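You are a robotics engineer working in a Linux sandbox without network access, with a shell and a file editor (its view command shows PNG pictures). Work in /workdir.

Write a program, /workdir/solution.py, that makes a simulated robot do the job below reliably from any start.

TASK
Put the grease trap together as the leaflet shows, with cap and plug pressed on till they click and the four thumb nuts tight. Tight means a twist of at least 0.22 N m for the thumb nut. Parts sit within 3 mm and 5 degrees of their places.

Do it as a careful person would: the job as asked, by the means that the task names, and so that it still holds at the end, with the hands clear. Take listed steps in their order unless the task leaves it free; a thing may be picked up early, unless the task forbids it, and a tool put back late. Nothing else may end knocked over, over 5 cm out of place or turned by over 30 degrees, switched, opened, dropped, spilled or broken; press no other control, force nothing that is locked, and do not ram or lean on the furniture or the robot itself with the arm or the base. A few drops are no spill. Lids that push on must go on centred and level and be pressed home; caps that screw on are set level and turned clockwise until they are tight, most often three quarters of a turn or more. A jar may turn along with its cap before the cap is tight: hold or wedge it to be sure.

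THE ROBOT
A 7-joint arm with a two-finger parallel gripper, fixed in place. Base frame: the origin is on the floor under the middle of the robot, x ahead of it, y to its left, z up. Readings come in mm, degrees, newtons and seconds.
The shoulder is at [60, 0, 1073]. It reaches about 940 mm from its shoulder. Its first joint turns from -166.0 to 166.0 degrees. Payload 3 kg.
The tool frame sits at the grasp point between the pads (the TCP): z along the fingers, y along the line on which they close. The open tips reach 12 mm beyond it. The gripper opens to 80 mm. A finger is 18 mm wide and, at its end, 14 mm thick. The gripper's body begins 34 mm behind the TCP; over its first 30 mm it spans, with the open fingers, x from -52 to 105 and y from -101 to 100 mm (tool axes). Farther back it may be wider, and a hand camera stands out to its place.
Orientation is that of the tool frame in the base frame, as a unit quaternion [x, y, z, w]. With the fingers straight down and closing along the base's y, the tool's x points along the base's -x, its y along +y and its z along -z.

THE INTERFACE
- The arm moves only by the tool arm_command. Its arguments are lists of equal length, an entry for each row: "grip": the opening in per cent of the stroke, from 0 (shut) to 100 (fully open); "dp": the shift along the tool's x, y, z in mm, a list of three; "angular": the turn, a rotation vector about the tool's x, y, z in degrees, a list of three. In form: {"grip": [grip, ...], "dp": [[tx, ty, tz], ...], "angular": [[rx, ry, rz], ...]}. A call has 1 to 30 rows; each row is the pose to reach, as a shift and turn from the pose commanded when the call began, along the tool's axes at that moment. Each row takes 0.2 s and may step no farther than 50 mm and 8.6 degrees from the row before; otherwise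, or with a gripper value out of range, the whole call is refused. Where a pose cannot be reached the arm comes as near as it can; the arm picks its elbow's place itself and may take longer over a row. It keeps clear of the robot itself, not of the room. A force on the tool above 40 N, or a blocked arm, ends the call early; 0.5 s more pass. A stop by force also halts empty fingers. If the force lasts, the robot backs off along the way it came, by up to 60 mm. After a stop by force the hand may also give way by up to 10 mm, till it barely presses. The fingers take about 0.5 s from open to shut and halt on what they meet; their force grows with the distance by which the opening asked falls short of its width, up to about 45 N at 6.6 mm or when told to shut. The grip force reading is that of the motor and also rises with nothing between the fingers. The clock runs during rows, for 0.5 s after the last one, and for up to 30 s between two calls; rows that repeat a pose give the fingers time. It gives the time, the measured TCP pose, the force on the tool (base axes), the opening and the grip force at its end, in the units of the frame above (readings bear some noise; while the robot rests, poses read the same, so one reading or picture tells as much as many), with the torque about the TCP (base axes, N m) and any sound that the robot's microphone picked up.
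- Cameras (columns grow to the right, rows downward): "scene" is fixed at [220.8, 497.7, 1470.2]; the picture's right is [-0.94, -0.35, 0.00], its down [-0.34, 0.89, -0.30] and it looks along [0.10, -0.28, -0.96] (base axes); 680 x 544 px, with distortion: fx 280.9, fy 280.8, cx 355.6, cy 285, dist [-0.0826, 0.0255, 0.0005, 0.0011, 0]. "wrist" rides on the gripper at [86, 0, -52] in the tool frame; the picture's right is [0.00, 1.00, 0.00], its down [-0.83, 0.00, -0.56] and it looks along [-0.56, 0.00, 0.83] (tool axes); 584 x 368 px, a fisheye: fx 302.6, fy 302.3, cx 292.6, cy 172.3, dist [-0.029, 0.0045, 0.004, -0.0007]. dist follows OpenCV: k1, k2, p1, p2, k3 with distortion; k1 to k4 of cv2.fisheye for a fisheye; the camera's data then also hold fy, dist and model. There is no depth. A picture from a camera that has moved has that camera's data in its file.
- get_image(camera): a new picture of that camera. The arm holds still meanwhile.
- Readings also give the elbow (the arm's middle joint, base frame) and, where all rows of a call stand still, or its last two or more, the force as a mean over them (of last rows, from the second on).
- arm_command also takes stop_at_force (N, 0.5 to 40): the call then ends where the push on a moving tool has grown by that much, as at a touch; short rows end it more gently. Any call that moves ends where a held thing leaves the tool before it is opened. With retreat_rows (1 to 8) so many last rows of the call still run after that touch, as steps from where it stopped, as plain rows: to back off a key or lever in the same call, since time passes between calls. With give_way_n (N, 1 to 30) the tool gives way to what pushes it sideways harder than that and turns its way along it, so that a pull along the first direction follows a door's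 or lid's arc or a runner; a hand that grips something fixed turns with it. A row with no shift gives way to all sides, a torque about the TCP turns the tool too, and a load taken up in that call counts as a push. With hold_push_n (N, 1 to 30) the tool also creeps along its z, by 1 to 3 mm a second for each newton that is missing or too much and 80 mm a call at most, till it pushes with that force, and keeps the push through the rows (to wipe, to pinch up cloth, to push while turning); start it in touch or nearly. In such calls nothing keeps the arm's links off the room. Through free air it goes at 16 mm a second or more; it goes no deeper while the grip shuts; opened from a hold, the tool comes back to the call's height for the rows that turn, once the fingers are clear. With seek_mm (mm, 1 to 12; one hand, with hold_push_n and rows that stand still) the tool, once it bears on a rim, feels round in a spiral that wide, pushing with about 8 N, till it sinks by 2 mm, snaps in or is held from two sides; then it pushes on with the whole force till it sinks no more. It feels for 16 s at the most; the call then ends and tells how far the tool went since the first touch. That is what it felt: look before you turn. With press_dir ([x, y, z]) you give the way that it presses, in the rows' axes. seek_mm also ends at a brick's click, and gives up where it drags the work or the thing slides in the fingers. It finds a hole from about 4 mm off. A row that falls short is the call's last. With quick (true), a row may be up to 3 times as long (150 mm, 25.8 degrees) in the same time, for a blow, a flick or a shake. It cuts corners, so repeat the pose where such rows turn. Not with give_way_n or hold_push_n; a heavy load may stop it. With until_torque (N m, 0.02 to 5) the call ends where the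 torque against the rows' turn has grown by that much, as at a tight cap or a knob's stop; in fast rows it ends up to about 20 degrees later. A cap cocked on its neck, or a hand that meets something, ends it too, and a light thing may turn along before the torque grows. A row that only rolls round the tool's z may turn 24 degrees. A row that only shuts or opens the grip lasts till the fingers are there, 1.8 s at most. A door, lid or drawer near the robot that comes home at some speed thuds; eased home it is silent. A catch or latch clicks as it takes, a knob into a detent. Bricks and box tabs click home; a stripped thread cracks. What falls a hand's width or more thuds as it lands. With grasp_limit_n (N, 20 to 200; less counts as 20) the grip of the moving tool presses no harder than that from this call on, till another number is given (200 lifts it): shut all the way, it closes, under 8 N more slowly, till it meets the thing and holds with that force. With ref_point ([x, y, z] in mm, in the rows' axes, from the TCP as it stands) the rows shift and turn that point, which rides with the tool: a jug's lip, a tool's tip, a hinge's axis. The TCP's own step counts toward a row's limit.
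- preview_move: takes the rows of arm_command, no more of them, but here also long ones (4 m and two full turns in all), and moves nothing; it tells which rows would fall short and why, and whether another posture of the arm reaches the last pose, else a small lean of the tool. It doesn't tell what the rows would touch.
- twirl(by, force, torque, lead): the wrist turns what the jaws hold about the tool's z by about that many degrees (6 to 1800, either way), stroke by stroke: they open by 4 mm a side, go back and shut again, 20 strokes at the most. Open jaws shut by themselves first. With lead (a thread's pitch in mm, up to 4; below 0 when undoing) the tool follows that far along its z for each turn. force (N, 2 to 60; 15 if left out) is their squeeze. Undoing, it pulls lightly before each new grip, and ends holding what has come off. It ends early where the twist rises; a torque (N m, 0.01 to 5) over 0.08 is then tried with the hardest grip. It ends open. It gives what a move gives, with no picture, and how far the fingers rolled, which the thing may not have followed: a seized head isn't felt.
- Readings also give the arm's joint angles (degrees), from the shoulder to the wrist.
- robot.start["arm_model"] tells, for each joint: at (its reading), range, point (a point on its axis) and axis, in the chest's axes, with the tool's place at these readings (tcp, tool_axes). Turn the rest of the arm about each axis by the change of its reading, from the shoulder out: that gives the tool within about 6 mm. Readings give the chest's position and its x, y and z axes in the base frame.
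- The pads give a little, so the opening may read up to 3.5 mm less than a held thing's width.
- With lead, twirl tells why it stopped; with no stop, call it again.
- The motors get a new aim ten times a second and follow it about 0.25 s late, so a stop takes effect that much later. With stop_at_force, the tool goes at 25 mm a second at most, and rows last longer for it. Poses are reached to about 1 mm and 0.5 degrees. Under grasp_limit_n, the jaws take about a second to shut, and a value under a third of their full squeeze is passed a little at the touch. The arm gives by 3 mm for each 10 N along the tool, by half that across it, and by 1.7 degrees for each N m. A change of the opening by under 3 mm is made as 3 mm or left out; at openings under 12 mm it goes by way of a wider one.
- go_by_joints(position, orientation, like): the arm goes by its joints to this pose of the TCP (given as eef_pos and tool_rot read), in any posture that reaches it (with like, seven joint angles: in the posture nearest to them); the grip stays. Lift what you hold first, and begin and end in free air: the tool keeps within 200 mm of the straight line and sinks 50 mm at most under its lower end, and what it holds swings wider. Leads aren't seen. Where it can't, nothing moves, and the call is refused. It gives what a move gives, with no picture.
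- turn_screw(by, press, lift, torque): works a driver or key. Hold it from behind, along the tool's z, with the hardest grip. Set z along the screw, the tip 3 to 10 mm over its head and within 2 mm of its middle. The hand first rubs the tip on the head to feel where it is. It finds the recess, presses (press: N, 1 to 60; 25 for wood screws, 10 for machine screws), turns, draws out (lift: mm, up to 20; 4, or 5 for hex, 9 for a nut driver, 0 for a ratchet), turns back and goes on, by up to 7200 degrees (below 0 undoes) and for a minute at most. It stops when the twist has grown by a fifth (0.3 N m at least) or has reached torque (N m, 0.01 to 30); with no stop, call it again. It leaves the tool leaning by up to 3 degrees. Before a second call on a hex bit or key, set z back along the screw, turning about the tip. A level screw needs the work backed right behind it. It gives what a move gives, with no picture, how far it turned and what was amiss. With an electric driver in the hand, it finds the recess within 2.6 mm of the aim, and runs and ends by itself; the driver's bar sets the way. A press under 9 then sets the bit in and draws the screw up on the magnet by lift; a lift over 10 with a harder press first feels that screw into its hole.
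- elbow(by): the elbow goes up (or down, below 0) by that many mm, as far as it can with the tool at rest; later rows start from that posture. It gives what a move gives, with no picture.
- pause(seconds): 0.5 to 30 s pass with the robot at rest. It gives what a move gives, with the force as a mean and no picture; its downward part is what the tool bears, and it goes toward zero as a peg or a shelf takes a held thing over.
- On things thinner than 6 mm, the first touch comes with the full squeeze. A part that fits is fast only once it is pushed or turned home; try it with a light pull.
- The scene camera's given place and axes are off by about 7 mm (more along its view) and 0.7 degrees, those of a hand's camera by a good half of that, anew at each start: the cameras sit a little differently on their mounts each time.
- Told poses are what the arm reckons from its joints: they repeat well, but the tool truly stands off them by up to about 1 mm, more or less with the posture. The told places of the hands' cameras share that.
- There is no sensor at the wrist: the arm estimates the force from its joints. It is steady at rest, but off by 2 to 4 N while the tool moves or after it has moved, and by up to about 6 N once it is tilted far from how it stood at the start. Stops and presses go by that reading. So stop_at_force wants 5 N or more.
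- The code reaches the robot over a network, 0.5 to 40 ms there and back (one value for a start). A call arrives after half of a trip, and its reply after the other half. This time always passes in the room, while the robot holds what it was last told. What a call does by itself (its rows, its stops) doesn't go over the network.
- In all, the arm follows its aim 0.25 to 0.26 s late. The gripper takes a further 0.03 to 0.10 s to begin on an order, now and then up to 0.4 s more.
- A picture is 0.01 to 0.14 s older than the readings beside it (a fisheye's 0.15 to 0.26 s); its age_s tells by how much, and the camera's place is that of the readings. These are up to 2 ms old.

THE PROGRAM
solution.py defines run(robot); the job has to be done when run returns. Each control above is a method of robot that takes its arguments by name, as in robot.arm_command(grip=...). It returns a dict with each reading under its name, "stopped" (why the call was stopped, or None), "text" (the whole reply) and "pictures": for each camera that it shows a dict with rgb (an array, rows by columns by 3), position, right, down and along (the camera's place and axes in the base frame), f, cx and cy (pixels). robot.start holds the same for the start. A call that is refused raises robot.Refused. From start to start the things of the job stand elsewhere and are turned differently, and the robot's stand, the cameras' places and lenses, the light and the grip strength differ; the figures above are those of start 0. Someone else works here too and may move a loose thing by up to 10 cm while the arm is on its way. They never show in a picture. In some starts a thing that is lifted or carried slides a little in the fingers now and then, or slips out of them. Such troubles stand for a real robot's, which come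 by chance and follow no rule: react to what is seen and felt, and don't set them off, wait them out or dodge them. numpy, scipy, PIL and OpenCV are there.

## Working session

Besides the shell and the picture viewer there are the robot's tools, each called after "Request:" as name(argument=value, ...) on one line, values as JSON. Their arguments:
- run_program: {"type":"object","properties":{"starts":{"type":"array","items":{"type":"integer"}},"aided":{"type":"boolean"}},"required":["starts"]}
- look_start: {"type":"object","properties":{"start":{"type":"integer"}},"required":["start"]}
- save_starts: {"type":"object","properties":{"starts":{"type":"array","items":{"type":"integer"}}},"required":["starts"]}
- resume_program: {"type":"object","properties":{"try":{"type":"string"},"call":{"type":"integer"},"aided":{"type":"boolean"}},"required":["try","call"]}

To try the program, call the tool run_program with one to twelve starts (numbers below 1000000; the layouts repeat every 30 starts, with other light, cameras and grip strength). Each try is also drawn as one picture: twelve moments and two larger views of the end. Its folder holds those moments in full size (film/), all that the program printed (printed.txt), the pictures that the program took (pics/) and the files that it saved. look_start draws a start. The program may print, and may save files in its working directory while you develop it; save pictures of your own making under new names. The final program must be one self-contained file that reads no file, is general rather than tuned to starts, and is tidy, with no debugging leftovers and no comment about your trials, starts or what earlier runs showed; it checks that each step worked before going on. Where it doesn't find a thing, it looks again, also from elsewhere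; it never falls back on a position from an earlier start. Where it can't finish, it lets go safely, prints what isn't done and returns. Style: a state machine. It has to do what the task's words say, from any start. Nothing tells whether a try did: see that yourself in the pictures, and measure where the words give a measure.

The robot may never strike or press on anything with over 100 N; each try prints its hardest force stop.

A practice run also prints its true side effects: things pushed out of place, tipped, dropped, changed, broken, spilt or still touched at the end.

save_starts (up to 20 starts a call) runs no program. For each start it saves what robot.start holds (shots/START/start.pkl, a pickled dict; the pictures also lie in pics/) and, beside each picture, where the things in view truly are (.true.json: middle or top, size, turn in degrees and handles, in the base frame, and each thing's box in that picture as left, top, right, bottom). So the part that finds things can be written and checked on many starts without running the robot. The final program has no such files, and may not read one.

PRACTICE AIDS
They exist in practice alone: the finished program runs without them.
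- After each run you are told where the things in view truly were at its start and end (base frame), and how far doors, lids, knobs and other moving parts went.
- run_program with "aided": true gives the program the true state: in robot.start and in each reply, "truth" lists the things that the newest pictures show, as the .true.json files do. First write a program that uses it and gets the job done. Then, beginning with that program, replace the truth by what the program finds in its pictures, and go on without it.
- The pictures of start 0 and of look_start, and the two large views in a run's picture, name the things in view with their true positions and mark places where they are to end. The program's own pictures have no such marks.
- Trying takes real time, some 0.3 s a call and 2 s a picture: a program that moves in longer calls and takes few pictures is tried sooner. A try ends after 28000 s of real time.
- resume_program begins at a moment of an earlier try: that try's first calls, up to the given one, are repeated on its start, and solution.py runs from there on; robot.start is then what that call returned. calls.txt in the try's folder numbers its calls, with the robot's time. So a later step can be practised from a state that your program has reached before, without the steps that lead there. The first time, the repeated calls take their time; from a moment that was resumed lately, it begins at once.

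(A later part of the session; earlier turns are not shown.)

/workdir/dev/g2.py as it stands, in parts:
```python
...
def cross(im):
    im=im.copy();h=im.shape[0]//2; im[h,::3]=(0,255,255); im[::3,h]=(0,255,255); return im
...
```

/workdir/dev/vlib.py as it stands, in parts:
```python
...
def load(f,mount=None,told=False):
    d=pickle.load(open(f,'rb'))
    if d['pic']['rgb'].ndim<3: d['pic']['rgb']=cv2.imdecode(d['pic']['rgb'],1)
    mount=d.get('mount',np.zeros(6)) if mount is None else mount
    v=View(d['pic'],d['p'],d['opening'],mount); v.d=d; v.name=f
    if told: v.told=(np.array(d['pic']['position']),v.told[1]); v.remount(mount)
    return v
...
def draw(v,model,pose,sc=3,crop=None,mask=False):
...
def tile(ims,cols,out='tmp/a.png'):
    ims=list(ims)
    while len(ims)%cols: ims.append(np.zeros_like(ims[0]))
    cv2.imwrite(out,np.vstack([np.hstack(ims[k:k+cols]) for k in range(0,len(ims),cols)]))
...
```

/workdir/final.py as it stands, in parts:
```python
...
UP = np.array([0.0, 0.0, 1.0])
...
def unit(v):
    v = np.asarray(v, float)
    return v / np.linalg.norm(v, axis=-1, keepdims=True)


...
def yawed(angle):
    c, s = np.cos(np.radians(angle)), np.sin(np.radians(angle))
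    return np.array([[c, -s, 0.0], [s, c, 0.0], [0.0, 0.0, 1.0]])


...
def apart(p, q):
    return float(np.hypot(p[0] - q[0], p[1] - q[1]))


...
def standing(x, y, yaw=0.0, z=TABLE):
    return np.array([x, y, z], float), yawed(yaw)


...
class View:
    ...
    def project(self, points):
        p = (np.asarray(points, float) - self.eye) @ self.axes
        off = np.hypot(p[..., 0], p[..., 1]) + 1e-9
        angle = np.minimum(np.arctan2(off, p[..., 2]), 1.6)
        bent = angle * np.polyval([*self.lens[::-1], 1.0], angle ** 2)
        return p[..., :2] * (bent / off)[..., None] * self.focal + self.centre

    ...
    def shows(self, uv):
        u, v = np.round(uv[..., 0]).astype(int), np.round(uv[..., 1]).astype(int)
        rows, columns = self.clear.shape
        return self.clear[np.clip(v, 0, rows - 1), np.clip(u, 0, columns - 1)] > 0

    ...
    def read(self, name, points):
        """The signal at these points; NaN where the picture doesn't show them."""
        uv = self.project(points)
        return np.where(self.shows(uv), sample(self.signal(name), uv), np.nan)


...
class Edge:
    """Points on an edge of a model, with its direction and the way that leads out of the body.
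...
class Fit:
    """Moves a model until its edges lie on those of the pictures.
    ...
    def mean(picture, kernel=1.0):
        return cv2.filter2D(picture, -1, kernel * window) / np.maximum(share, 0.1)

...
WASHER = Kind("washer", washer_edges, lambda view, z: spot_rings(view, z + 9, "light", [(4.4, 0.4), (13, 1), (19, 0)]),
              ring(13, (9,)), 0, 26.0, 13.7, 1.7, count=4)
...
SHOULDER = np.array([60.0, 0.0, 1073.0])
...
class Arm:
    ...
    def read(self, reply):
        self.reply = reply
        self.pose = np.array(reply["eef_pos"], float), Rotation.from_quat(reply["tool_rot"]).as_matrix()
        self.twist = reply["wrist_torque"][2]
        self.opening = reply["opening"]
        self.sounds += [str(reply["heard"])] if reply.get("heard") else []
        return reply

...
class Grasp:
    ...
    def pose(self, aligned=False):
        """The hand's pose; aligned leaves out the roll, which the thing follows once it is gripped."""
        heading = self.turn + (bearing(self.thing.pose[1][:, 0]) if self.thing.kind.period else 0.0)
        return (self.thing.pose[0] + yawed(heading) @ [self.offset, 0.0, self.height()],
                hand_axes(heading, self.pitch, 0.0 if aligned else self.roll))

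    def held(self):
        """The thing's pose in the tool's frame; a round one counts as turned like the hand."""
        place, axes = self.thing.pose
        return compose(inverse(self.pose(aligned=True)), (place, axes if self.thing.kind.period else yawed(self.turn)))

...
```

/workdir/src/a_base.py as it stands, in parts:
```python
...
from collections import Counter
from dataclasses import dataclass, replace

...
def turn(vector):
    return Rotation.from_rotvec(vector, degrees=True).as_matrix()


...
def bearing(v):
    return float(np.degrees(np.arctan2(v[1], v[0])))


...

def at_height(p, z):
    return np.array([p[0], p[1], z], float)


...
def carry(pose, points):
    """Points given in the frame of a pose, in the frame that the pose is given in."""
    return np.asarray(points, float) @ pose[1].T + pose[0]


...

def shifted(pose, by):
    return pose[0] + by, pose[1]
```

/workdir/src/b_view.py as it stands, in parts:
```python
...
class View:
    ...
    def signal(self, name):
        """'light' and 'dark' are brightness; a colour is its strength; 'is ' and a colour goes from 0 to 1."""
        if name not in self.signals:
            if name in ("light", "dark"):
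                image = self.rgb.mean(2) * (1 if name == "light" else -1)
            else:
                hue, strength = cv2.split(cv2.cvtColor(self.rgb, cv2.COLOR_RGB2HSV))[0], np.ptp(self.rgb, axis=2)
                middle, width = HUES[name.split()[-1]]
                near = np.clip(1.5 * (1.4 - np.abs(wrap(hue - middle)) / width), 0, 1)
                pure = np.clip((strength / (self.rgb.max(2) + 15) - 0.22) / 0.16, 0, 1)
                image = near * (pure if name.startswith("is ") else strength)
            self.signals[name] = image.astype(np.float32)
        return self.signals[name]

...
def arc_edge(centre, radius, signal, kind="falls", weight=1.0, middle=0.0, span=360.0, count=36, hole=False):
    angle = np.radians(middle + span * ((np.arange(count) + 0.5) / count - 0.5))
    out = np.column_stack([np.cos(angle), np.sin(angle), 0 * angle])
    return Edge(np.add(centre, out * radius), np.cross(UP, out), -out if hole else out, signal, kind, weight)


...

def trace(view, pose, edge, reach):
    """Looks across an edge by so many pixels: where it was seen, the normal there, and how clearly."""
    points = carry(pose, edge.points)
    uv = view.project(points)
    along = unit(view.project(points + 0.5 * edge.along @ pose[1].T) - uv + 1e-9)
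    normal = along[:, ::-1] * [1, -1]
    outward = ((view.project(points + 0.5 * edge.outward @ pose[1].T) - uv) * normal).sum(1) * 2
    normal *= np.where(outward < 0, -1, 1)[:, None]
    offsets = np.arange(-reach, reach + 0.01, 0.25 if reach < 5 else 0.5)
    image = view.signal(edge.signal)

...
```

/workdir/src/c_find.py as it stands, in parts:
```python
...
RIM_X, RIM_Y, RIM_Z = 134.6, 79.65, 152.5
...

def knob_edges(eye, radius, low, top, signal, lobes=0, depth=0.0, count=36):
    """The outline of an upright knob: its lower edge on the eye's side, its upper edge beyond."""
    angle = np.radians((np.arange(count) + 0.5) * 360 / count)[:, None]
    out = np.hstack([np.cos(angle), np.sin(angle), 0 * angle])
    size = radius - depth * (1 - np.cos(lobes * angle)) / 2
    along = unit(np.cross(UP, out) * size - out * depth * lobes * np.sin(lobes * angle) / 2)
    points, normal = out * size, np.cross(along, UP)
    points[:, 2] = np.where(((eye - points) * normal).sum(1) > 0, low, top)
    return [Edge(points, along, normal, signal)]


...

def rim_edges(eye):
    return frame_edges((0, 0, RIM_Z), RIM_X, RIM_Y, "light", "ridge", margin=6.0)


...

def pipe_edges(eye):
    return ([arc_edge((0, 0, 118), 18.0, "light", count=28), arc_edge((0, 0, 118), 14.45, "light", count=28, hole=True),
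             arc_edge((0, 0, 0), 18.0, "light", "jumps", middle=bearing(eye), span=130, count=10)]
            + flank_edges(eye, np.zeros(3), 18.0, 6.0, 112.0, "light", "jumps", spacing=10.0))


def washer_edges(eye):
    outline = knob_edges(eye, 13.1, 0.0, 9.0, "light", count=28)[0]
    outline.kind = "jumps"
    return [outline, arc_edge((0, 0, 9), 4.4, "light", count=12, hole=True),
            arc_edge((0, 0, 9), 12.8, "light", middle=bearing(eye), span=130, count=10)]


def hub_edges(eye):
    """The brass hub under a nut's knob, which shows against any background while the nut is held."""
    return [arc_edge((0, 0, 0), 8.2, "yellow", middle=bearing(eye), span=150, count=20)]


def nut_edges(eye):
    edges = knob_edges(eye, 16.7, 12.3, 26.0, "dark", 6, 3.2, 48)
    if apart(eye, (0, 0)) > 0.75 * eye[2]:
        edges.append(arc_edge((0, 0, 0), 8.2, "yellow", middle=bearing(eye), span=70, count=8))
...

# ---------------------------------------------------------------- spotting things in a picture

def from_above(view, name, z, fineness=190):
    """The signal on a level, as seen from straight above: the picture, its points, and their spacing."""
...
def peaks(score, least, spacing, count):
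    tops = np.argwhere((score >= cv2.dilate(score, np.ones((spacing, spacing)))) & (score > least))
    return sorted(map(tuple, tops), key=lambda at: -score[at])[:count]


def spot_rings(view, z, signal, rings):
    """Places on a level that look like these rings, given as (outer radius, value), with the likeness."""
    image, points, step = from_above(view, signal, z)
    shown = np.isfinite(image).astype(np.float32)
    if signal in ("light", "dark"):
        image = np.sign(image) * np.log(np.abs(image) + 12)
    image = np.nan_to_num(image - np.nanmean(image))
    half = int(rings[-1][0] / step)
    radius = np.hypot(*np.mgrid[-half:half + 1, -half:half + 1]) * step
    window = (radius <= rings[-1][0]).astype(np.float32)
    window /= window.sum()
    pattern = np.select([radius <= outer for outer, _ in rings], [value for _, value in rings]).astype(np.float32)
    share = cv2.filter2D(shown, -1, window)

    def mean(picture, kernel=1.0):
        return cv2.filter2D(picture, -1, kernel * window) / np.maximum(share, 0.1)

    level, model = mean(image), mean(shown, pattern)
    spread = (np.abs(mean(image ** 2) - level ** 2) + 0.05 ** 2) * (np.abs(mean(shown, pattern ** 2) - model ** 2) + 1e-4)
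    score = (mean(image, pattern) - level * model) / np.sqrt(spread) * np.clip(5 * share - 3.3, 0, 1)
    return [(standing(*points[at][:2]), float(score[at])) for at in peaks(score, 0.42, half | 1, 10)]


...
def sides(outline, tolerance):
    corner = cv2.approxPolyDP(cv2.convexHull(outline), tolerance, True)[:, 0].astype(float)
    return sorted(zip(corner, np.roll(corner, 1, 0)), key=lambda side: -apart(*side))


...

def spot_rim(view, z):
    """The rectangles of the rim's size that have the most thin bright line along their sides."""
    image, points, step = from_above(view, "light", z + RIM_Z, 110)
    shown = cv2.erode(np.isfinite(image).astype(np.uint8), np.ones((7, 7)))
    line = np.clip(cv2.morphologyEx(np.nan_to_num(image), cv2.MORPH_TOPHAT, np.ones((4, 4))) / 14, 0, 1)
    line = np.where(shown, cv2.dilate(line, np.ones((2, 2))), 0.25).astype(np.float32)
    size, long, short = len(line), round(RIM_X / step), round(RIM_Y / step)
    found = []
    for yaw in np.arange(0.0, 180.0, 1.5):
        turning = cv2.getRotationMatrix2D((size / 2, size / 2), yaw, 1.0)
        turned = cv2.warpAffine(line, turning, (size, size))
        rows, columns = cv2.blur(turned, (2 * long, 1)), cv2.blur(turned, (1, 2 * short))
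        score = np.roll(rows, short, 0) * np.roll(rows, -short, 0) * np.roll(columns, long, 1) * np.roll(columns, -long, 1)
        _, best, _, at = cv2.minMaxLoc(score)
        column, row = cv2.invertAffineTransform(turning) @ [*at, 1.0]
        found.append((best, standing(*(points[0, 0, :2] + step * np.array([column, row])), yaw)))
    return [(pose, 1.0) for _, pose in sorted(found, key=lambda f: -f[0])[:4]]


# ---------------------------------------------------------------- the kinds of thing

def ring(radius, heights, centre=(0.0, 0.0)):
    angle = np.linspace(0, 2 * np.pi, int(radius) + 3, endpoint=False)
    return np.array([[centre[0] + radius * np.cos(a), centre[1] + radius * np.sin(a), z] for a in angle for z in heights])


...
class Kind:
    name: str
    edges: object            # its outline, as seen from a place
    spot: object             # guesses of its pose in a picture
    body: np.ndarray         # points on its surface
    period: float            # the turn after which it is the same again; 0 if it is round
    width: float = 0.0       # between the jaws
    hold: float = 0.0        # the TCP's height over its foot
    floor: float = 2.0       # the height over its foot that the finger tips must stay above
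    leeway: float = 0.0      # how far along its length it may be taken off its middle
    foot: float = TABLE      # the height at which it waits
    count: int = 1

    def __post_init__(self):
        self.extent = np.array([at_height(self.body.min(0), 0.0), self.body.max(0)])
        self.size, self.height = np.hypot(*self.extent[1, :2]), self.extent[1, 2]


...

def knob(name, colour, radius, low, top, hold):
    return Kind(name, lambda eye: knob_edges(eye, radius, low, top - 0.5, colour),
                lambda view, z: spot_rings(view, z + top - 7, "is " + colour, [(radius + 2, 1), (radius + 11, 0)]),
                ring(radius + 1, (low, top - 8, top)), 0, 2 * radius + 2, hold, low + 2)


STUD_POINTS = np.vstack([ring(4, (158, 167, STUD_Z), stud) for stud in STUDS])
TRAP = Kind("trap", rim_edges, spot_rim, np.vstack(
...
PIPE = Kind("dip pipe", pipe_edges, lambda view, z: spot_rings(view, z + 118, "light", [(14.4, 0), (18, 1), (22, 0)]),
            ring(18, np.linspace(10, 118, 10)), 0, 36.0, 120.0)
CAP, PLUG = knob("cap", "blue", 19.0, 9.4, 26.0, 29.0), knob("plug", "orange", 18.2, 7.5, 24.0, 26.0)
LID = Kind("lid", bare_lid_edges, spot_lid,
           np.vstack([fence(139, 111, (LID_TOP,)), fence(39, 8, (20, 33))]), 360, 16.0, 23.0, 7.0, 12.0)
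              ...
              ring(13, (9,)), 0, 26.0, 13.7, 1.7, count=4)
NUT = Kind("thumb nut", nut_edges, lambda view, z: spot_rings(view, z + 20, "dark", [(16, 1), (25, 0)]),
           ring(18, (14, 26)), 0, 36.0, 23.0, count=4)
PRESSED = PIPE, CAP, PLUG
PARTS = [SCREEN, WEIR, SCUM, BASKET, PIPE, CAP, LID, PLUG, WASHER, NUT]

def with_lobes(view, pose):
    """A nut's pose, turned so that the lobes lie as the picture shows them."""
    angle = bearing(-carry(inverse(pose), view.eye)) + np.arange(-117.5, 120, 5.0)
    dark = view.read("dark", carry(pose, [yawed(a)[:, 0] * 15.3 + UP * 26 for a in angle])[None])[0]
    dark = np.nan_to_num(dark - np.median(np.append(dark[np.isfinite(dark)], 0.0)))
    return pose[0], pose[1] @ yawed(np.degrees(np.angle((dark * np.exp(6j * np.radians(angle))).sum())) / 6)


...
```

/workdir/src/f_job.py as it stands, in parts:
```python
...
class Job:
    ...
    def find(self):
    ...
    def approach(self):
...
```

View /workdir/tmp/a.png

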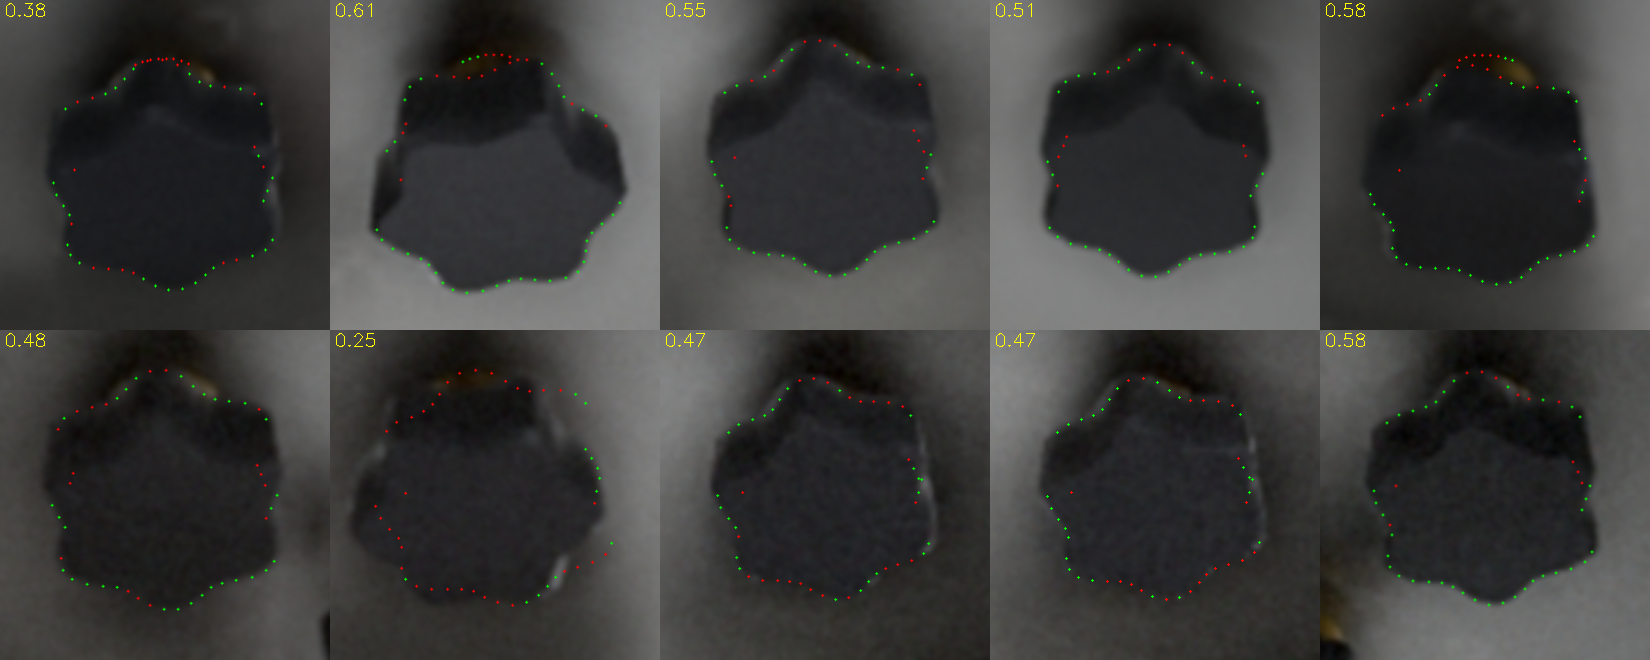

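```bash
cd /workdir && cp -r src tmp/src_020 && cat > dev/drum.py <<'E'
@dataclass
class Drum:
    """A stretch of a turned part: its heights, its radius, the signal that shows it, and its lobes."""
    low: float
    top: float
    radius: float
    signal: str
    lobes: int = 0
    depth: float = 0.0

    def size(self, angle):
        return self.radius - self.depth * (1 - np.cos(self.lobes * angle)) / 2

    def contains(self, points):
        x, y, z = np.moveaxis(points, -1, 0)
        return (z > self.low) & (z < self.top) & (np.hypot(x, y) < self.size(np.arctan2(y, x)))

    def outline(self, eye):
        """Points where its surface turns away from the eye, with the edge's direction and the way out."""
        angle = np.linspace(0, 2 * np.pi, 8 * self.lobes or 2 * int(self.radius), endpoint=False)[:, None] + 0.05
        out = np.hstack([np.cos(angle), np.sin(angle), 0 * angle])
        along = unit(np.cross(UP, out) * self.size(angle) - out * self.depth * self.lobes * np.sin(self.lobes * angle) / 2)
        rim, normal = out * self.size(angle), np.cross(along, UP)
        facing = ((eye - rim) * normal).sum(1)
        parts = [np.stack([rim + UP * z, along, normal + UP * way])[:, (facing > 0) != ((eye[2] - z) * way > 0)]
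                 for z, way in ((self.low, -1), (self.top, 1))]
        flanks = (facing * np.roll(facing, 1) < 0) | (facing * np.roll(facing, -1) < 0)
        flanks &= np.abs(facing) <= np.minimum(np.abs(np.roll(facing, 1)), np.abs(np.roll(facing, -1)))
        parts += [np.stack([rim + UP * z, 0 * rim + UP, normal])[:, flanks] for z in np.arange(self.low + 2, self.top - 1, 3.5)]
        return np.concatenate(parts, axis=1)


def turned_edges(eye, drums):
    """The outline of a turned part from any side, less what the part itself hides."""
    edges = []
    for drum in drums:
        points, along, outward = drum.outline(eye)
        ray = unit(points - eye)
        depths = np.arange(-36.0, 36.0, 2.0)
        probes = (points + 0.6 * unit(outward - ray * (outward * ray).sum(1)[:, None]))[:, None] + ray[:, None] * depths[:, None]
        free = ~np.any([other.contains(probes) & ((depths < 0) | (other.signal == drum.signal)) for other in drums], axis=(0, 2))
        edges += [Edge(points[free], along[free], outward[free], drum.signal)] if free.any() else []
    return edges
E
cat > dev/n5.py <<'E'
exec(open('dev/vlib.py').read()); exec(open('dev/drum.py').read())
def dark(v):
    I=v.rgb.mean(2); C=cv2.GaussianBlur(v.rgb[...,2]-v.rgb[...,0],(0,0),0.8)
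    v.signals['dark']=(-80*np.log(np.maximum(I-2.5*np.clip(C,-8,8),0)+10)).astype(np.float32)
def items(name,pat,maxd=50):
    for r in sorted(glob.glob('runs/020_*')):
        for f in sorted(glob.glob(r+'/v*'+pat+'.pkl')):
            d=pickle.load(open(f,'rb'))
            T=[np.array(t['centre']) for t in d['truth'] if t['name']==name and t['tilt']==0 and t['centre'][2]<760 and apart(t['centre'],d['p'])<maxd]
            if T and d['kind'] and d['kind'] in name: v=load(f); dark(v); yield v,standing(*T[0][:2])
def best(v,pose,drums,n):
    return max((Fit([v],lambda e:turned_edges(e,drums),(pose[0],yawed(a)),(4,4,0,0,0,10*(n>0)),(7,4,2.5)) for a in (np.arange(3)*120/n if n else [0])),key=lambda f:f.support)
for name,mk,X in (('thumb nut',lambda r,d,lo,top,n:[Drum(lo,top,r,'dark',6,d),Drum(0,lo,8.2,'yellow')],(16.7,3.2,12.3,26,6)),
  ('sampling plug',lambda r,d,lo,top,n:[Drum(lo,top,r,'orange',n,d),Drum(0,lo,12,'orange')],(18.8,1.4,7.5,23.5,10)),
  ('pipe cap',lambda r,d,lo,top,n:[Drum(lo,top,r,'blue',n,d),Drum(0,lo,14,'blue')],(19.7,1.4,9.4,25.5,10))):
    I=list(items(name,'approach'))[:12]; X=list(X)
    def score(X): return np.mean([best(v,p,mk(*X),X[4]).support for v,p in I])
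    if 'nut' not in name:
        S={n:round(score(X[:4]+[n]),2) for n in (0,8,9,10,12,14)}; print(name,S); X[4]=max(S,key=S.get)
    for it in range(2):
        F=[best(v,p,mk(*X),X[4]) for v,p in I]
        def sc(X): return np.mean([Fit(f.views,lambda e:turned_edges(e,mk(*X)),f.pose,(2,2,0,0,0,4),(3,2.5)).support for f in F])
        for k in range(4):
            ds=np.array([-.8,-.4,0,.4,.8])*(1 if k<2 else 1.5); s=[sc([x+d*(i==k) if i<4 else x for i,x in enumerate(X)]) for d in ds]; p=np.polyfit(ds,s,2)
            X[k]+=float(np.clip(-p[1]/2/p[0],ds[0],ds[-1])) if p[0]<0 else ds[np.argmax(s)]
        print(name,np.round(X,2),np.round([f.support for f in F],2),flush=True)
E
time python3 dev/n5.py
```

```text
thumb nut [16.8   3.52 13.08 26.11  6.  ] [0.77 0.63 0.65 0.66 0.73 0.76 0.5  0.78 0.71 0.63 0.5  0.86]
thumb nut [16.93  3.44 13.56 26.15  6.  ] [0.79 0.69 0.69 0.75 0.83 0.75 0.58 0.79 0.76 0.77 0.65 0.88]
sampling plug {0: np.float64(0.58), 8: np.float64(0.69), 9: np.float64(0.7), 10: np.float64(0.98), 12: np.float64(0.69), 14: np.float64(0.67)}
sampling plug [18.82  1.24  7.56 23.33 10.  ] [0.99 1.   0.98 0.96 0.93 1.   0.98 0.99 0.98 0.98 1.  ]
sampling plug [18.83  1.17  7.4  23.14 10.  ] [1.   1.   1.   0.97 0.94 1.   0.99 1.   1.   0.99 1.  ]
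pipe cap {0: np.float64(0.65), 8: np.float64(0.72), 9: np.float64(0.73), 10: np.float64(0.71), 12: np.float64(0.95), 14: np.float64(0.72)}
pipe cap [19.76  1.08  9.86 25.34 12.  ] [0.94 0.97 0.96 0.88 0.91 0.99 0.98 0.94 0.97 0.95 0.94 0.94]
pipe cap [19.77  0.95 10.06 25.24 12.  ] [1.   0.99 1.   0.98 0.98 0.99 0.97 0.97 0.99 0.96 0.99 0.97]
real	0m16.659s
user	0m16.662s
sys	0m0.160s
```

```bash
cd /workdir && cat > dev/n6.py <<'E'
exec(open('dev/n5.py').read().split("for name,mk,X")[0])
D=[Drum(13.6,26.1,16.95,'dark',6,3.4),Drum(0,13.6,8.2,'yellow')]
ims=[]
for v,p in list(items('thumb nut','approach'))[::3][:10]:
    ft=best(v,p,D,6); im=draw(v,lambda e:turned_edges(e,D),ft.pose,3,(330,330)); cv2.putText(im,'%.2f'%ft.support,(4,16),0,.6,(0,255,255),1); ims.append(im)
tile(ims,5)
E
python3 dev/n6.py; grep -h "bring thumb" runs/020_*/printed.txt | sed 's/.*open//' | cut -c1-6 | sort | uniq -c | tr '\n' ' '
```

```text
      1  33.9        9  34.0        4  34.2        3  34.3        5  34.4        1  34.5        5  34.6        1  34.7        6  34.8        4  34.9        5  35.0  
```

View /workdir/tmp/a.png

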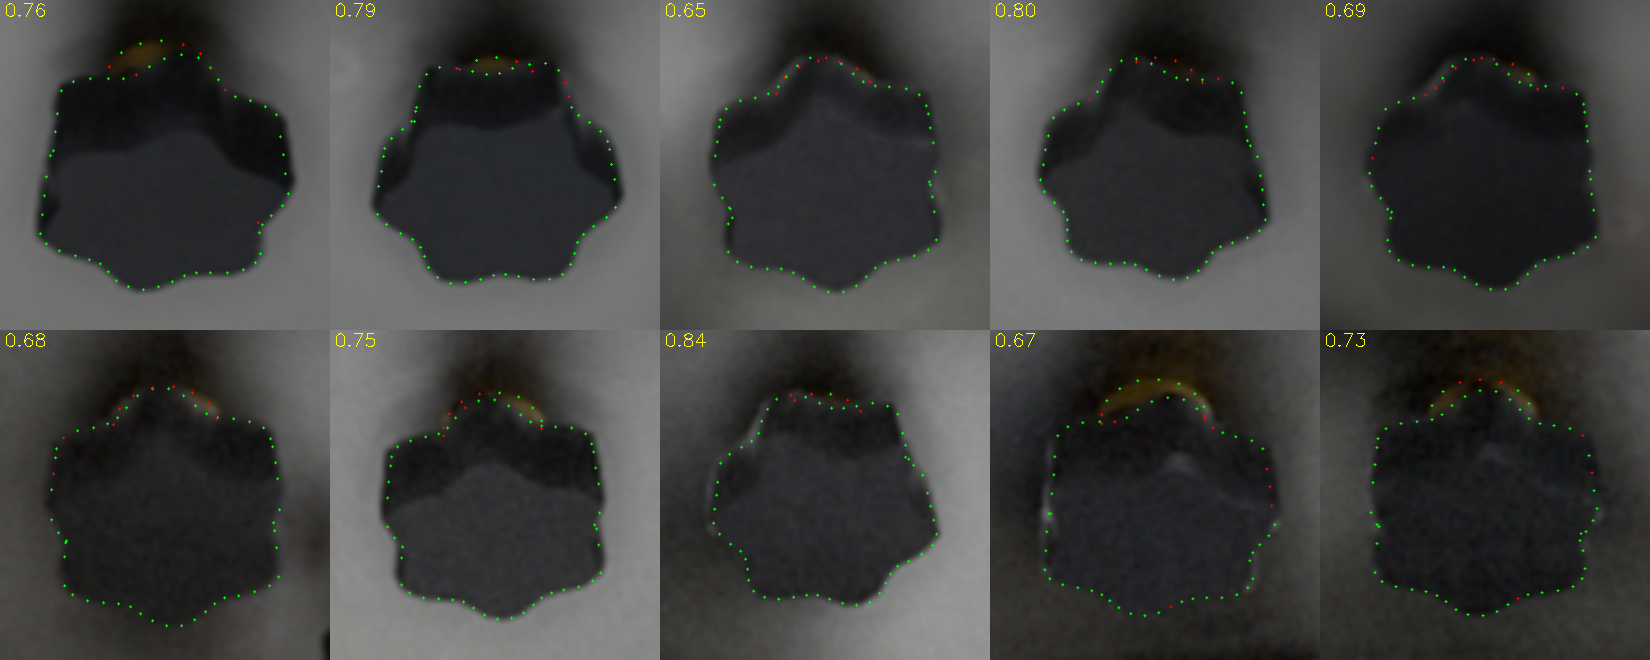

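```bash
cd /workdir && python3 - <<'E'
import re
p='src/a_base.py'; s=open(p).read()
s=s.replace("from dataclasses import dataclass, replace","from dataclasses import dataclass, field, replace")
s=s.replace('''def at_height(p, z):''','''def tilt(pose):
    return float(np.degrees(np.arccos(np.clip(pose[1][2, 2], -1, 1))))


def swing(a, b):
    """The angle between two sets of axes."""
    return float(np.degrees(np.arccos(np.clip((np.trace(a.T @ b) - 1) / 2, -1, 1))))


def at_height(p, z):''')
s=s.replace('''def shifted(pose, by):
    return pose[0] + by, pose[1]
''','''def shifted(pose, by):
    return pose[0] + by, pose[1]


def spun(pose, angle):
    return pose[0], pose[1] @ yawed(angle)
''')
open(p,'w').write(s)

p='src/b_view.py'; s=open(p).read()
s=s.replace('''        """'light' and 'dark' are brightness; a colour is its strength; 'is ' and a colour goes from 0 to 1."""
        if name not in self.signals:
            if name in ("light", "dark"):
                image = self.rgb.mean(2) * (1 if name == "light" else -1)
''','''        """'light' and 'dark' are brightness, 'black' is the nuts' bluish dark, a colour is its strength,
        and 'is ' with a colour goes from 0 to 1."""
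        if name not in self.signals:
            if name in ("light", "dark"):
                image = self.rgb.mean(2) * (1 if name == "light" else -1)
            elif name == "black":
                bluish = np.clip(cv2.GaussianBlur(self.rgb[..., 2] - self.rgb[..., 0], (0, 0), 0.8), -8, 8)
                image = -80 * np.log(np.maximum(self.rgb.mean(2) - 2.5 * bluish, 0) + 10)
''')
d=open('dev/drum.py').read()
d=d.replace('''np.arange(self.low + 2, self.top - 1, 3.5)]''','''heights]''').replace('''        parts += [np.stack([rim + UP * z, 0 * rim''','''        heights = np.linspace(self.low + 2, self.top - 2, min(int((self.top - self.low) / 3.5), 11))
        parts += [np.stack([rim + UP * z, 0 * rim''')
d=d.replace("def turned_edges(eye, drums):",'def turned_edges(eye, drums, kind="falls"):').replace("drum.signal)] if","drum.signal, kind)] if")
d=d.replace('''        probes = (points + 0.6 * unit(outward - ray * (outward * ray).sum(1)[:, None]))[:, None] + ray[:, None] * depths[:, None]
        free = ~np.any([other.contains(probes) & ((depths < 0) | (other.signal == drum.signal)) for other in drums], axis=(0, 2))
''','''        beside = points + 0.6 * unit(outward - ray * (outward * ray).sum(1)[:, None])
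        probes = beside[:, None] + ray[:, None] * depths[:, None]
        hidden = [other.contains(probes) & ((depths < 0) | (other.signal == drum.signal)) for other in drums]
        free = ~np.any(hidden, axis=(0, 2))
''')
d=d.replace('''        flanks = (facing * np.roll(facing, 1) < 0) | (facing * np.roll(facing, -1) < 0)
        flanks &= np.abs(facing) <= np.minimum(np.abs(np.roll(facing, 1)), np.abs(np.roll(facing, -1)))
''','''        neighbours = np.array([np.roll(facing, 1), np.roll(facing, -1)])
        flanks = ((neighbours * facing < 0) & (np.abs(facing) <= np.abs(neighbours))).any(0)
''')
s=s.replace("def trace(view, pose, edge, reach):",d+"\n\ndef trace(view, pose, edge, reach):")
open(p,'w').write(s)

p='src/c_find.py'; s=open(p).read()
a=s.index("def knob_edges"); b=s.index("def rim_edges")
s=s[:a]+s[b:]
a=s.index("def pipe_edges"); b=s.index("# ---------------------------------------------------------------- spotting")
s=s[:a]+'''def pipe_edges(eye):
    edges = turned_edges(eye, [Drum(0.0, 118.0, 18.0, "light")], "jumps")
    for z, way in ((0.0, -1), (118.0, 1)):
        if way * unit(eye - UP * z)[2] > 0.5:
            edges += [arc_edge(UP * z, 18.0, "light", middle=bearing(eye), span=180, count=14),
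                      arc_edge(UP * z, 14.45, "light", count=28, hole=True)]
    return edges


def washer_edges(eye):
    return (turned_edges(eye, [Drum(0.0, 9.0, 13.1, "light")], "jumps")
            + [arc_edge((0, 0, 9), 4.4, "light", count=12, hole=True),
               arc_edge((0, 0, 9), 12.8, "light", middle=bearing(eye), span=130, count=10)])


def hub_edges(eye):
    """The brass hub under a nut's knob, which shows against any background while the nut is held."""
    return [arc_edge((0, 0, 0), 8.2, "yellow", middle=bearing(eye), span=150, count=20)]


'''+s[b:]
s=s.replace('''    if signal in ("light", "dark"):
        image = np.sign(image) * np.log(np.abs(image) + 12)
''','''    image = {"light": np.log(np.abs(image) + 12), "black": image / 80}.get(signal, image)
''')
s=s.replace("peaks(score, 0.42, half | 1, 10)","peaks(score, 0.42, half | 1, 14)")
a=s.index("def spot_rim"); b=s.index("# ---------------------------------------------------------------- the kinds of thing")
s=s[:a]+'''def best_turned(image, points, step, yaws, rate, count):
    """Rates a picture in each of these turns; the best places, each with its turn."""
    size, found = len(image), []
    for yaw in yaws:
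        turning = cv2.getRotationMatrix2D((size / 2, size / 2), yaw, 1.0)
        _, best, _, at = cv2.minMaxLoc(rate(cv2.warpAffine(image, turning, (size, size)), yaw))
        column, row = cv2.invertAffineTransform(turning) @ [*at, 1.0]
        found.append((best, standing(*(points[0, 0, :2] + step * np.array([column, row])), yaw)))
    return [(pose, 1.0) for _, pose in sorted(found, key=lambda f: -f[0])[:count]]


def spot_rim(view, z):
    """The rectangles of the rim's size that have the most thin bright line along their sides."""
    image, points, step = from_above(view, "light", z + RIM_Z, 110)
    shown = cv2.erode(np.isfinite(image).astype(np.uint8), np.ones((7, 7)))
    line = np.clip(cv2.morphologyEx(np.nan_to_num(image), cv2.MORPH_TOPHAT, np.ones((4, 4))) / 14, 0, 1)
    line = np.where(shown, cv2.dilate(line, np.ones((2, 2))), 0.25).astype(np.float32)
    long, short = round(RIM_X / step), round(RIM_Y / step)

    def rate(turned, _):
        rows, columns = cv2.blur(turned, (2 * long, 1)), cv2.blur(turned, (1, 2 * short))
        return np.roll(rows, short, 0) * np.roll(rows, -short, 0) * np.roll(columns, long, 1) * np.roll(columns, -long, 1)

    return best_turned(line, points, step, np.arange(0.0, 180.0, 1.5), rate, 4)


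def spot_lying_pipe(view, z):
    """The bars of the pipe's size that have the clearest edges all round."""
    image, points, step = from_above(view, "light", z + 18, 150)
    long, short = round(59 / step), round(18.5 / step)

    def rate(turned, _):
        across, along = (np.clip(np.abs(np.nan_to_num(np.gradient(turned, axis=k))) / 5, 0, 1) for k in (0, 1))
        rows = cv2.dilate(cv2.blur(across * (1 - along), (2 * long, 1)), np.ones((3, 1)))
        columns = cv2.dilate(cv2.blur(along, (1, short)), np.ones((1, 7)))
        return np.roll(rows, short, 0) * np.roll(rows, -short, 0) * np.sqrt(np.roll(columns, long, 1) * np.roll(columns, -long, 1))

    return best_turned(image, points, step, np.arange(0.0, 180.0, 3.0), rate, 8)


'''+s[b:]
s=s.replace("rate(cv2.warpAffine(image, turning, (size, size)), yaw)","rate(cv2.warpAffine(image, turning, (size, size)))").replace("def rate(turned, _)","def rate(turned)")
s=s.replace('''    count: int = 1

''','''    count: int = 1
    lobes: int = 0
    tilts: tuple = ()        # how it can lie when it has fallen over
    waist: float = 0.0       # the place on its axis at which it is taken then

''')
a=s.index("def knob(name"); b=s.index("STUD_POINTS")
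s=s[:a]+'''def knob(name, stem, head, likeness, width, hold, floor, count=1):
    """A lobed head on a short stem."""
    rings = [(head.radius, 1), (head.radius + 9, 0)]
    return Kind(name, lambda eye: turned_edges(eye, (head, stem)), lambda view, z: spot_rings(view, z + 18, likeness, rings),
                np.vstack([ring(width / 2, (head.low, head.top)), ring(stem.radius, [0.0])]), 0, width, hold, floor,
                count=count, lobes=head.lobes, tilts=(55, 90, 180), waist=(head.low + head.top) / 2)


'''+s[b:]
s=s.replace('''            ring(18, np.linspace(10, 118, 10)), 0, 36.0, 120.0)
CAP, PLUG = knob("cap", "blue", 19.0, 9.4, 26.0, 29.0), knob("plug", "orange", 18.2, 7.5, 24.0, 26.0)
''','''            ring(18, np.linspace(0, 118, 11)), 0, 36.0, 120.0, tilts=(90,), waist=100.0)
CAP = knob("cap", Drum(0, 10, 14, "blue"), Drum(10, 25.5, 19.8, "blue", 12, 1.0), "is blue", 40.0, 29.0, 11.4)
PLUG = knob("plug", Drum(0, 7.5, 12, "orange"), Drum(7.5, 23.5, 18.8, "orange", 10, 1.2), "is orange", 38.0, 26.0, 9.5)
''')
s=s.replace('''NUT = Kind("thumb nut", nut_edges, lambda view, z: spot_rings(view, z + 20, "dark", [(16, 1), (25, 0)]),
           ring(18, (14, 26)), 0, 36.0, 23.0, count=4)
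''','''NUT = knob("thumb nut", Drum(0, 13.6, 8.2, "yellow"), Drum(13.6, 26, 17, "black", 6, 3.4), "black", 36.0, 23.0, 2.0, 4)
''')
a=s.index("def with_lobes")
s=s[:a]+'''def best_of(fits):
    return max(fits, key=lambda fit: fit.support)


def middle_of(kind, pose):
    return carry(pose, UP * kind.height / 2)


def fit_part(kind, views, guess, shift, rise=0.0, lean=0.0, reaches=(7, 4, 2.5)):
    """The fit near a guess; lobes are tried in two turns."""
    spin = 10.0 if kind.lobes else (shift / 2 if kind.period else 0.0)
    return best_of(Fit(views, kind.edges, spun(guess, angle), (shift, shift, rise, lean, lean, spin), reaches)
                   for angle in ((0, 180 / kind.lobes) if kind.lobes else (0,)))


def fit_fallen(kind, views, middle, heading, z):
    """The best fit among the ways in which a part can lie on a level, about this middle."""
    rough = []
    for angle in kind.tilts:
        for way in range(0, 360, 45) if kind.lobes and angle < 180 else [0]:
            axes = yawed(heading + way) @ turn([0, angle, 0])
            foot = at_height(middle - axes[:, 2] * kind.height / 2, z - (kind.body @ axes[2]).min())
            rough.append(Fit(views, kind.edges, (foot, axes), (5, 5, 5, 10, 10, 10 * bool(kind.lobes)), (8, 4)))
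    return best_of(fit_part(kind, views, fit.pose, 2.0, 2.0, 5.0) for fit in sorted(rough, key=lambda fit: -fit.support)[:3])


def sightings(kind, view, z, slack=0.0, fallen=False):
    """Things of a kind that a picture shows on a level, give or take the slack: (pose, score), the best first."""
    fits = []
    for guess, likeness in kind.spot(view, z):
        if apart(guess[0], SHOULDER) < 1000:
            fit = fit_part(kind, [view], (at_height(guess[0], z), guess[1]), 6.0, slack, slack / 8)
            fits.append((fit, likeness))
            if fallen and kind.lobes and fit.support < 0.7 and likeness > 0.55:
                fits.append((fit_fallen(kind, [view], guess[0], 0.0, z), 0.9 * likeness))
    for guess, _ in spot_lying_pipe(view, z) if fallen and kind is PIPE else []:
        fits.append((fit_fallen(kind, [view], guess[0], bearing(guess[1][:, 0]), z), 0.8))
    kept = []
    for pose, score in sorted(((fit.pose, fit.support * likeness * min(1.0, fit.shown / 0.7)) for fit, likeness in fits),
                              key=lambda sighting: -sighting[1]):
        middle = middle_of(kind, pose)
        if score > 0.3 and all(apart(middle, middle_of(kind, other)) > (60 if kind.period else 20) for other, _ in kept):
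            kept.append((pose, score))
    return kept
'''
open(p,'w').write(s)
E
cat > dev/f1.py <<'E'
exec(open('dev/vlib.py').read())
def R(r,*ns): return [load(glob.glob(f'runs/020_start{r}/v{n:03d}*')[0]) for n in ns]
ims=[]
for kind,vs,c in ((PLUG,R(93,44,46),(465,168,752)),(PLUG,R(93,43,44),(465,168,752)),(NUT,R(115,60,68),(291,493,754)),(NUT,R(115,64,72),(291,493,754)),(NUT,R(115,74),(296,492,757)),(NUT,R(115,61),(291,493,754))):
    t=time.time(); u=fit_part(kind,vs,standing(c[0]+2,c[1]-2),6.0); t1=time.time(); f=fit_fallen(kind,vs,np.add(c,[3,2,0]),0,740.); t2=time.time()
    print(kind.name,'upright %.2f fallen %.2f tilt %.0f heading %.0f'%(u.support,f.support,tilt(f.pose),bearing(f.pose[1][:,2])),middle_of(kind,f.pose)-c,'%.2f %.2f'%(t1-t,t2-t1))
    for v in vs:
        t=time.time(); S=sightings(kind,v,740.,fallen=True); print('     ',[(middle_of(kind,p).round().tolist(),round(tilt(p)),round(s,2)) for p,s in S][:5],'%.1f'%(time.time()-t))
        ims.append(draw(v,kind.edges,f.pose,4,(260,260)))
tile(ims,5)
E
python3 dev/f1.py
```

```text
plug upright 0.65 fallen 0.98 tilt 176 heading 119 [-0.41  0.12  0.95] 0.09 0.26
      [([462.0, 167.0, 752.0], 0, 0.73)] 0.1
      [([466.0, 166.0, 752.0], 0, 0.71)] 0.1
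plug upright 0.89 fallen 0.98 tilt 177 heading -5 [-0.18 -0.21  0.83] 0.07 0.25
      [([463.0, 168.0, 752.0], 0, 0.84)] 0.1
      [([462.0, 167.0, 752.0], 0, 0.73)] 0.1
thumb nut upright 0.53 fallen 0.94 tilt 57 heading -13 [-1.18  0.04  0.6 ] 0.09 0.24
      [([383.0, 351.0, 753.0], 0, 0.87), ([400.0, 264.0, 753.0], 0, 0.85), ([290.0, 493.0, 755.0], 59, 0.65), ([461.0, 308.0, 753.0], 0, 0.5), ([601.0, 355.0, 753.0], 39, 0.5)] 1.3
      [([291.0, 495.0, 749.0], 55, 0.66), ([461.0, 309.0, 753.0], 0, 0.61), ([623.0, 315.0, 748.0], 65, 0.41), ([-40.0, 916.0, 765.0], 82, 0.41), ([126.0, 468.0, 753.0], 108, 0.38)] 1.4
thumb nut upright 0.60 fallen 0.95 tilt 58 heading -9 [-1.43 -0.53  1.02] 0.10 0.27
      [([400.0, 264.0, 753.0], 0, 0.85), ([462.0, 309.0, 753.0], 0, 0.67), ([290.0, 491.0, 757.0], 58, 0.63), ([672.0, -92.0, 757.0], 55, 0.47), ([605.0, 386.0, 759.0], 100, 0.44)] 1.6
      [([290.0, 491.0, 756.0], 60, 0.61), ([461.0, 308.0, 753.0], 0, 0.58), ([577.0, 360.0, 756.0], 35, 0.48), ([807.0, 592.0, 766.0], 78, 0.4), ([882.0, -2.0, 756.0], 48, 0.37)] 1.5
thumb nut upright 0.61 fallen 0.93 tilt 96 heading -10 [-0.84 -0.98  1.99] 0.05 0.13
      [([461.0, 309.0, 753.0], 0, 0.78), ([301.0, 490.0, 758.0], 50, 0.58), ([641.0, 616.0, 761.0], 50, 0.46)] 0.7
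thumb nut upright 0.32 fallen 0.87 tilt 58 heading -16 [-2.19  3.63 -0.21] 0.04 0.13
      [([383.0, 351.0, 753.0], 0, 0.53), ([405.0, 266.0, 755.0], 51, 0.33)] 0.5
```

View /workdir/tmp/a.png

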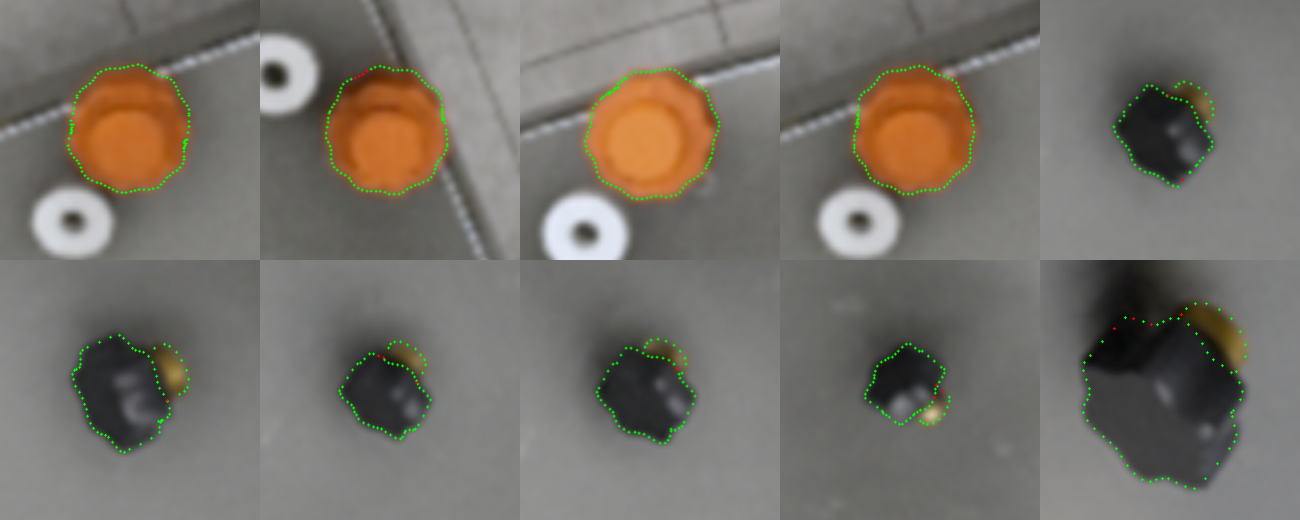

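```bash
cd /workdir && cat > dev/f2.py <<'E'
exec(open('dev/vlib.py').read())
N={'thumb nut':NUT,'nylon washer':WASHER,'pipe cap':CAP,'sampling plug':PLUG,'dip pipe':PIPE}
R={k:[] for k in N}; P={k:[] for k in N}; C={k:[] for k in N}; T0=Counter()
for r in sorted(glob.glob('runs/020_*')):
    first=[t for f in sorted(glob.glob(r+'/v*'))[:14] for t in pickle.load(open(f,'rb'))['truth']]
    for f in sorted(glob.glob(r+'/v*find.pkl'))[3:14:3]:
        v=load(f)
        for name,k in N.items():
            T=[np.array(t['centre']) for t in v.d['truth'] if t['name']==name and t['tilt']==0 and t['centre'][2]<805 and apart(t['centre'],v.d['trap'][0])>130]
            t=time.time(); S=sightings(k,v,740.); T0[name]+=time.time()-t
            for c in T:
                if unit(c-v.eye)[2]<-.7 and v.shows(v.project(ring(20,[760,c[2]*2-740],c))).all():
                    s=max([(s,apart(p[0],c)) for p,s in S if apart(p[0],c)<8],default=(0,0)); R[name].append(s)
                    if s[0]<.4: print('   weak',f,name,c,round(s[0],2))
            P[name]+=[s for p,s in S if all(apart(p[0],t['centre'])>15 for t in first+v.d['truth'] if t['name']==name)]
    for f in sorted(glob.glob(r+'/v*approach.pkl')):
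        d=pickle.load(open(f,'rb'))
        for t in d['truth']:
            if t['name'] in N and d['kind'] in t['name'] and apart(t['centre'],d['p'])<45 and t['centre'][2]<805:
                v=load(f); ft=fit_part(N[t['name']],[v],standing(t['centre'][0]+1,t['centre'][1]-1),5.0)
                if t['tilt']: print('   tilted',f,t['name'],t['tilt'],round(ft.support,2))
                else: C[t['name']].append((ft.support,apart(ft.pose[0],t['centre'])))
                break
for k in N:
    a=np.array(R[k]); c=np.array(C[k]); print(k,len(a),'score',np.percentile(a[:,0],[0,5,25,50]).round(2),'err',np.percentile(a[:,1],[50,90]).round(1),'phantoms',len(P[k]),np.sort(P[k])[::-1][:8].round(2),'close',np.sort(c[:,0])[:6].round(2),np.median(c[:,0]).round(2),'err',c[:,1].max().round(1),'time %.2f'%(T0[k]/48))
E
python3 dev/f2.py
```

```text
   weak runs/020_start110/v025_find.pkl nylon washer [699. 142. 744.] 0
   tilted runs/020_start115/v069_approach.pkl thumb nut 56 0.31
   tilted runs/020_start115/v073_approach.pkl thumb nut 56 0.28
   tilted runs/020_start115/v085_approach.pkl thumb nut 90 0.29
   weak runs/020_start117/v031_find.pkl nylon washer [393. 376. 744.] 0
   weak runs/020_start118/v051_find.pkl thumb nut [172. 581. 753.] 0
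   weak runs/020_start91/v025_find.pkl thumb nut [157. 522. 753.] 0
   tilted runs/020_start93/v045_approach.pkl sampling plug 180 0.48
   tilted runs/020_start93/v047_approach.pkl sampling plug 180 0.28
   tilted runs/020_start93/v049_approach.pkl sampling plug 180 0.37
   tilted runs/020_start93/v051_approach.pkl sampling plug 180 0.31
thumb nut 45 score [0.   0.49 0.63 0.69] err [1.  2.2] phantoms 102 [0.87 0.86 0.85 0.84 0.84 0.83 0.8  0.77] close [0.61 0.61 0.61 0.63 0.63 0.65] 0.71 err 2.1 time 0.26
nylon washer 61 score [0.   0.64 0.68 0.69] err [1.  2.3] phantoms 57 [0.46 0.45 0.43 0.43 0.42 0.42 0.4  0.4 ] close [0.68 0.73 0.75 0.75 0.75 0.75] 0.79 err 2.1 time 0.15
pipe cap 11 score [0.65 0.66 0.69 0.79] err [0.7 1.6] phantoms 15 [0.42 0.35 0.35 0.35 0.34 0.34 0.34 0.34] close [0.97 0.98 0.98 0.98 0.98 0.98] 0.98 err 1.1 time 0.20
sampling plug 9 score [0.63 0.63 0.64 0.65] err [0.9 1.4] phantoms 0 [] close [0.95 0.97 0.98 0.98 0.98 0.99] 0.99 err 1.6 time 0.13
dip pipe 9 score [0.46 0.49 0.57 0.6 ] err [0.6 2. ] phantoms 0 [] close [0.86 0.93 0.94 0.95 0.95 0.95] 0.95 err 1.4 time 0.08
```

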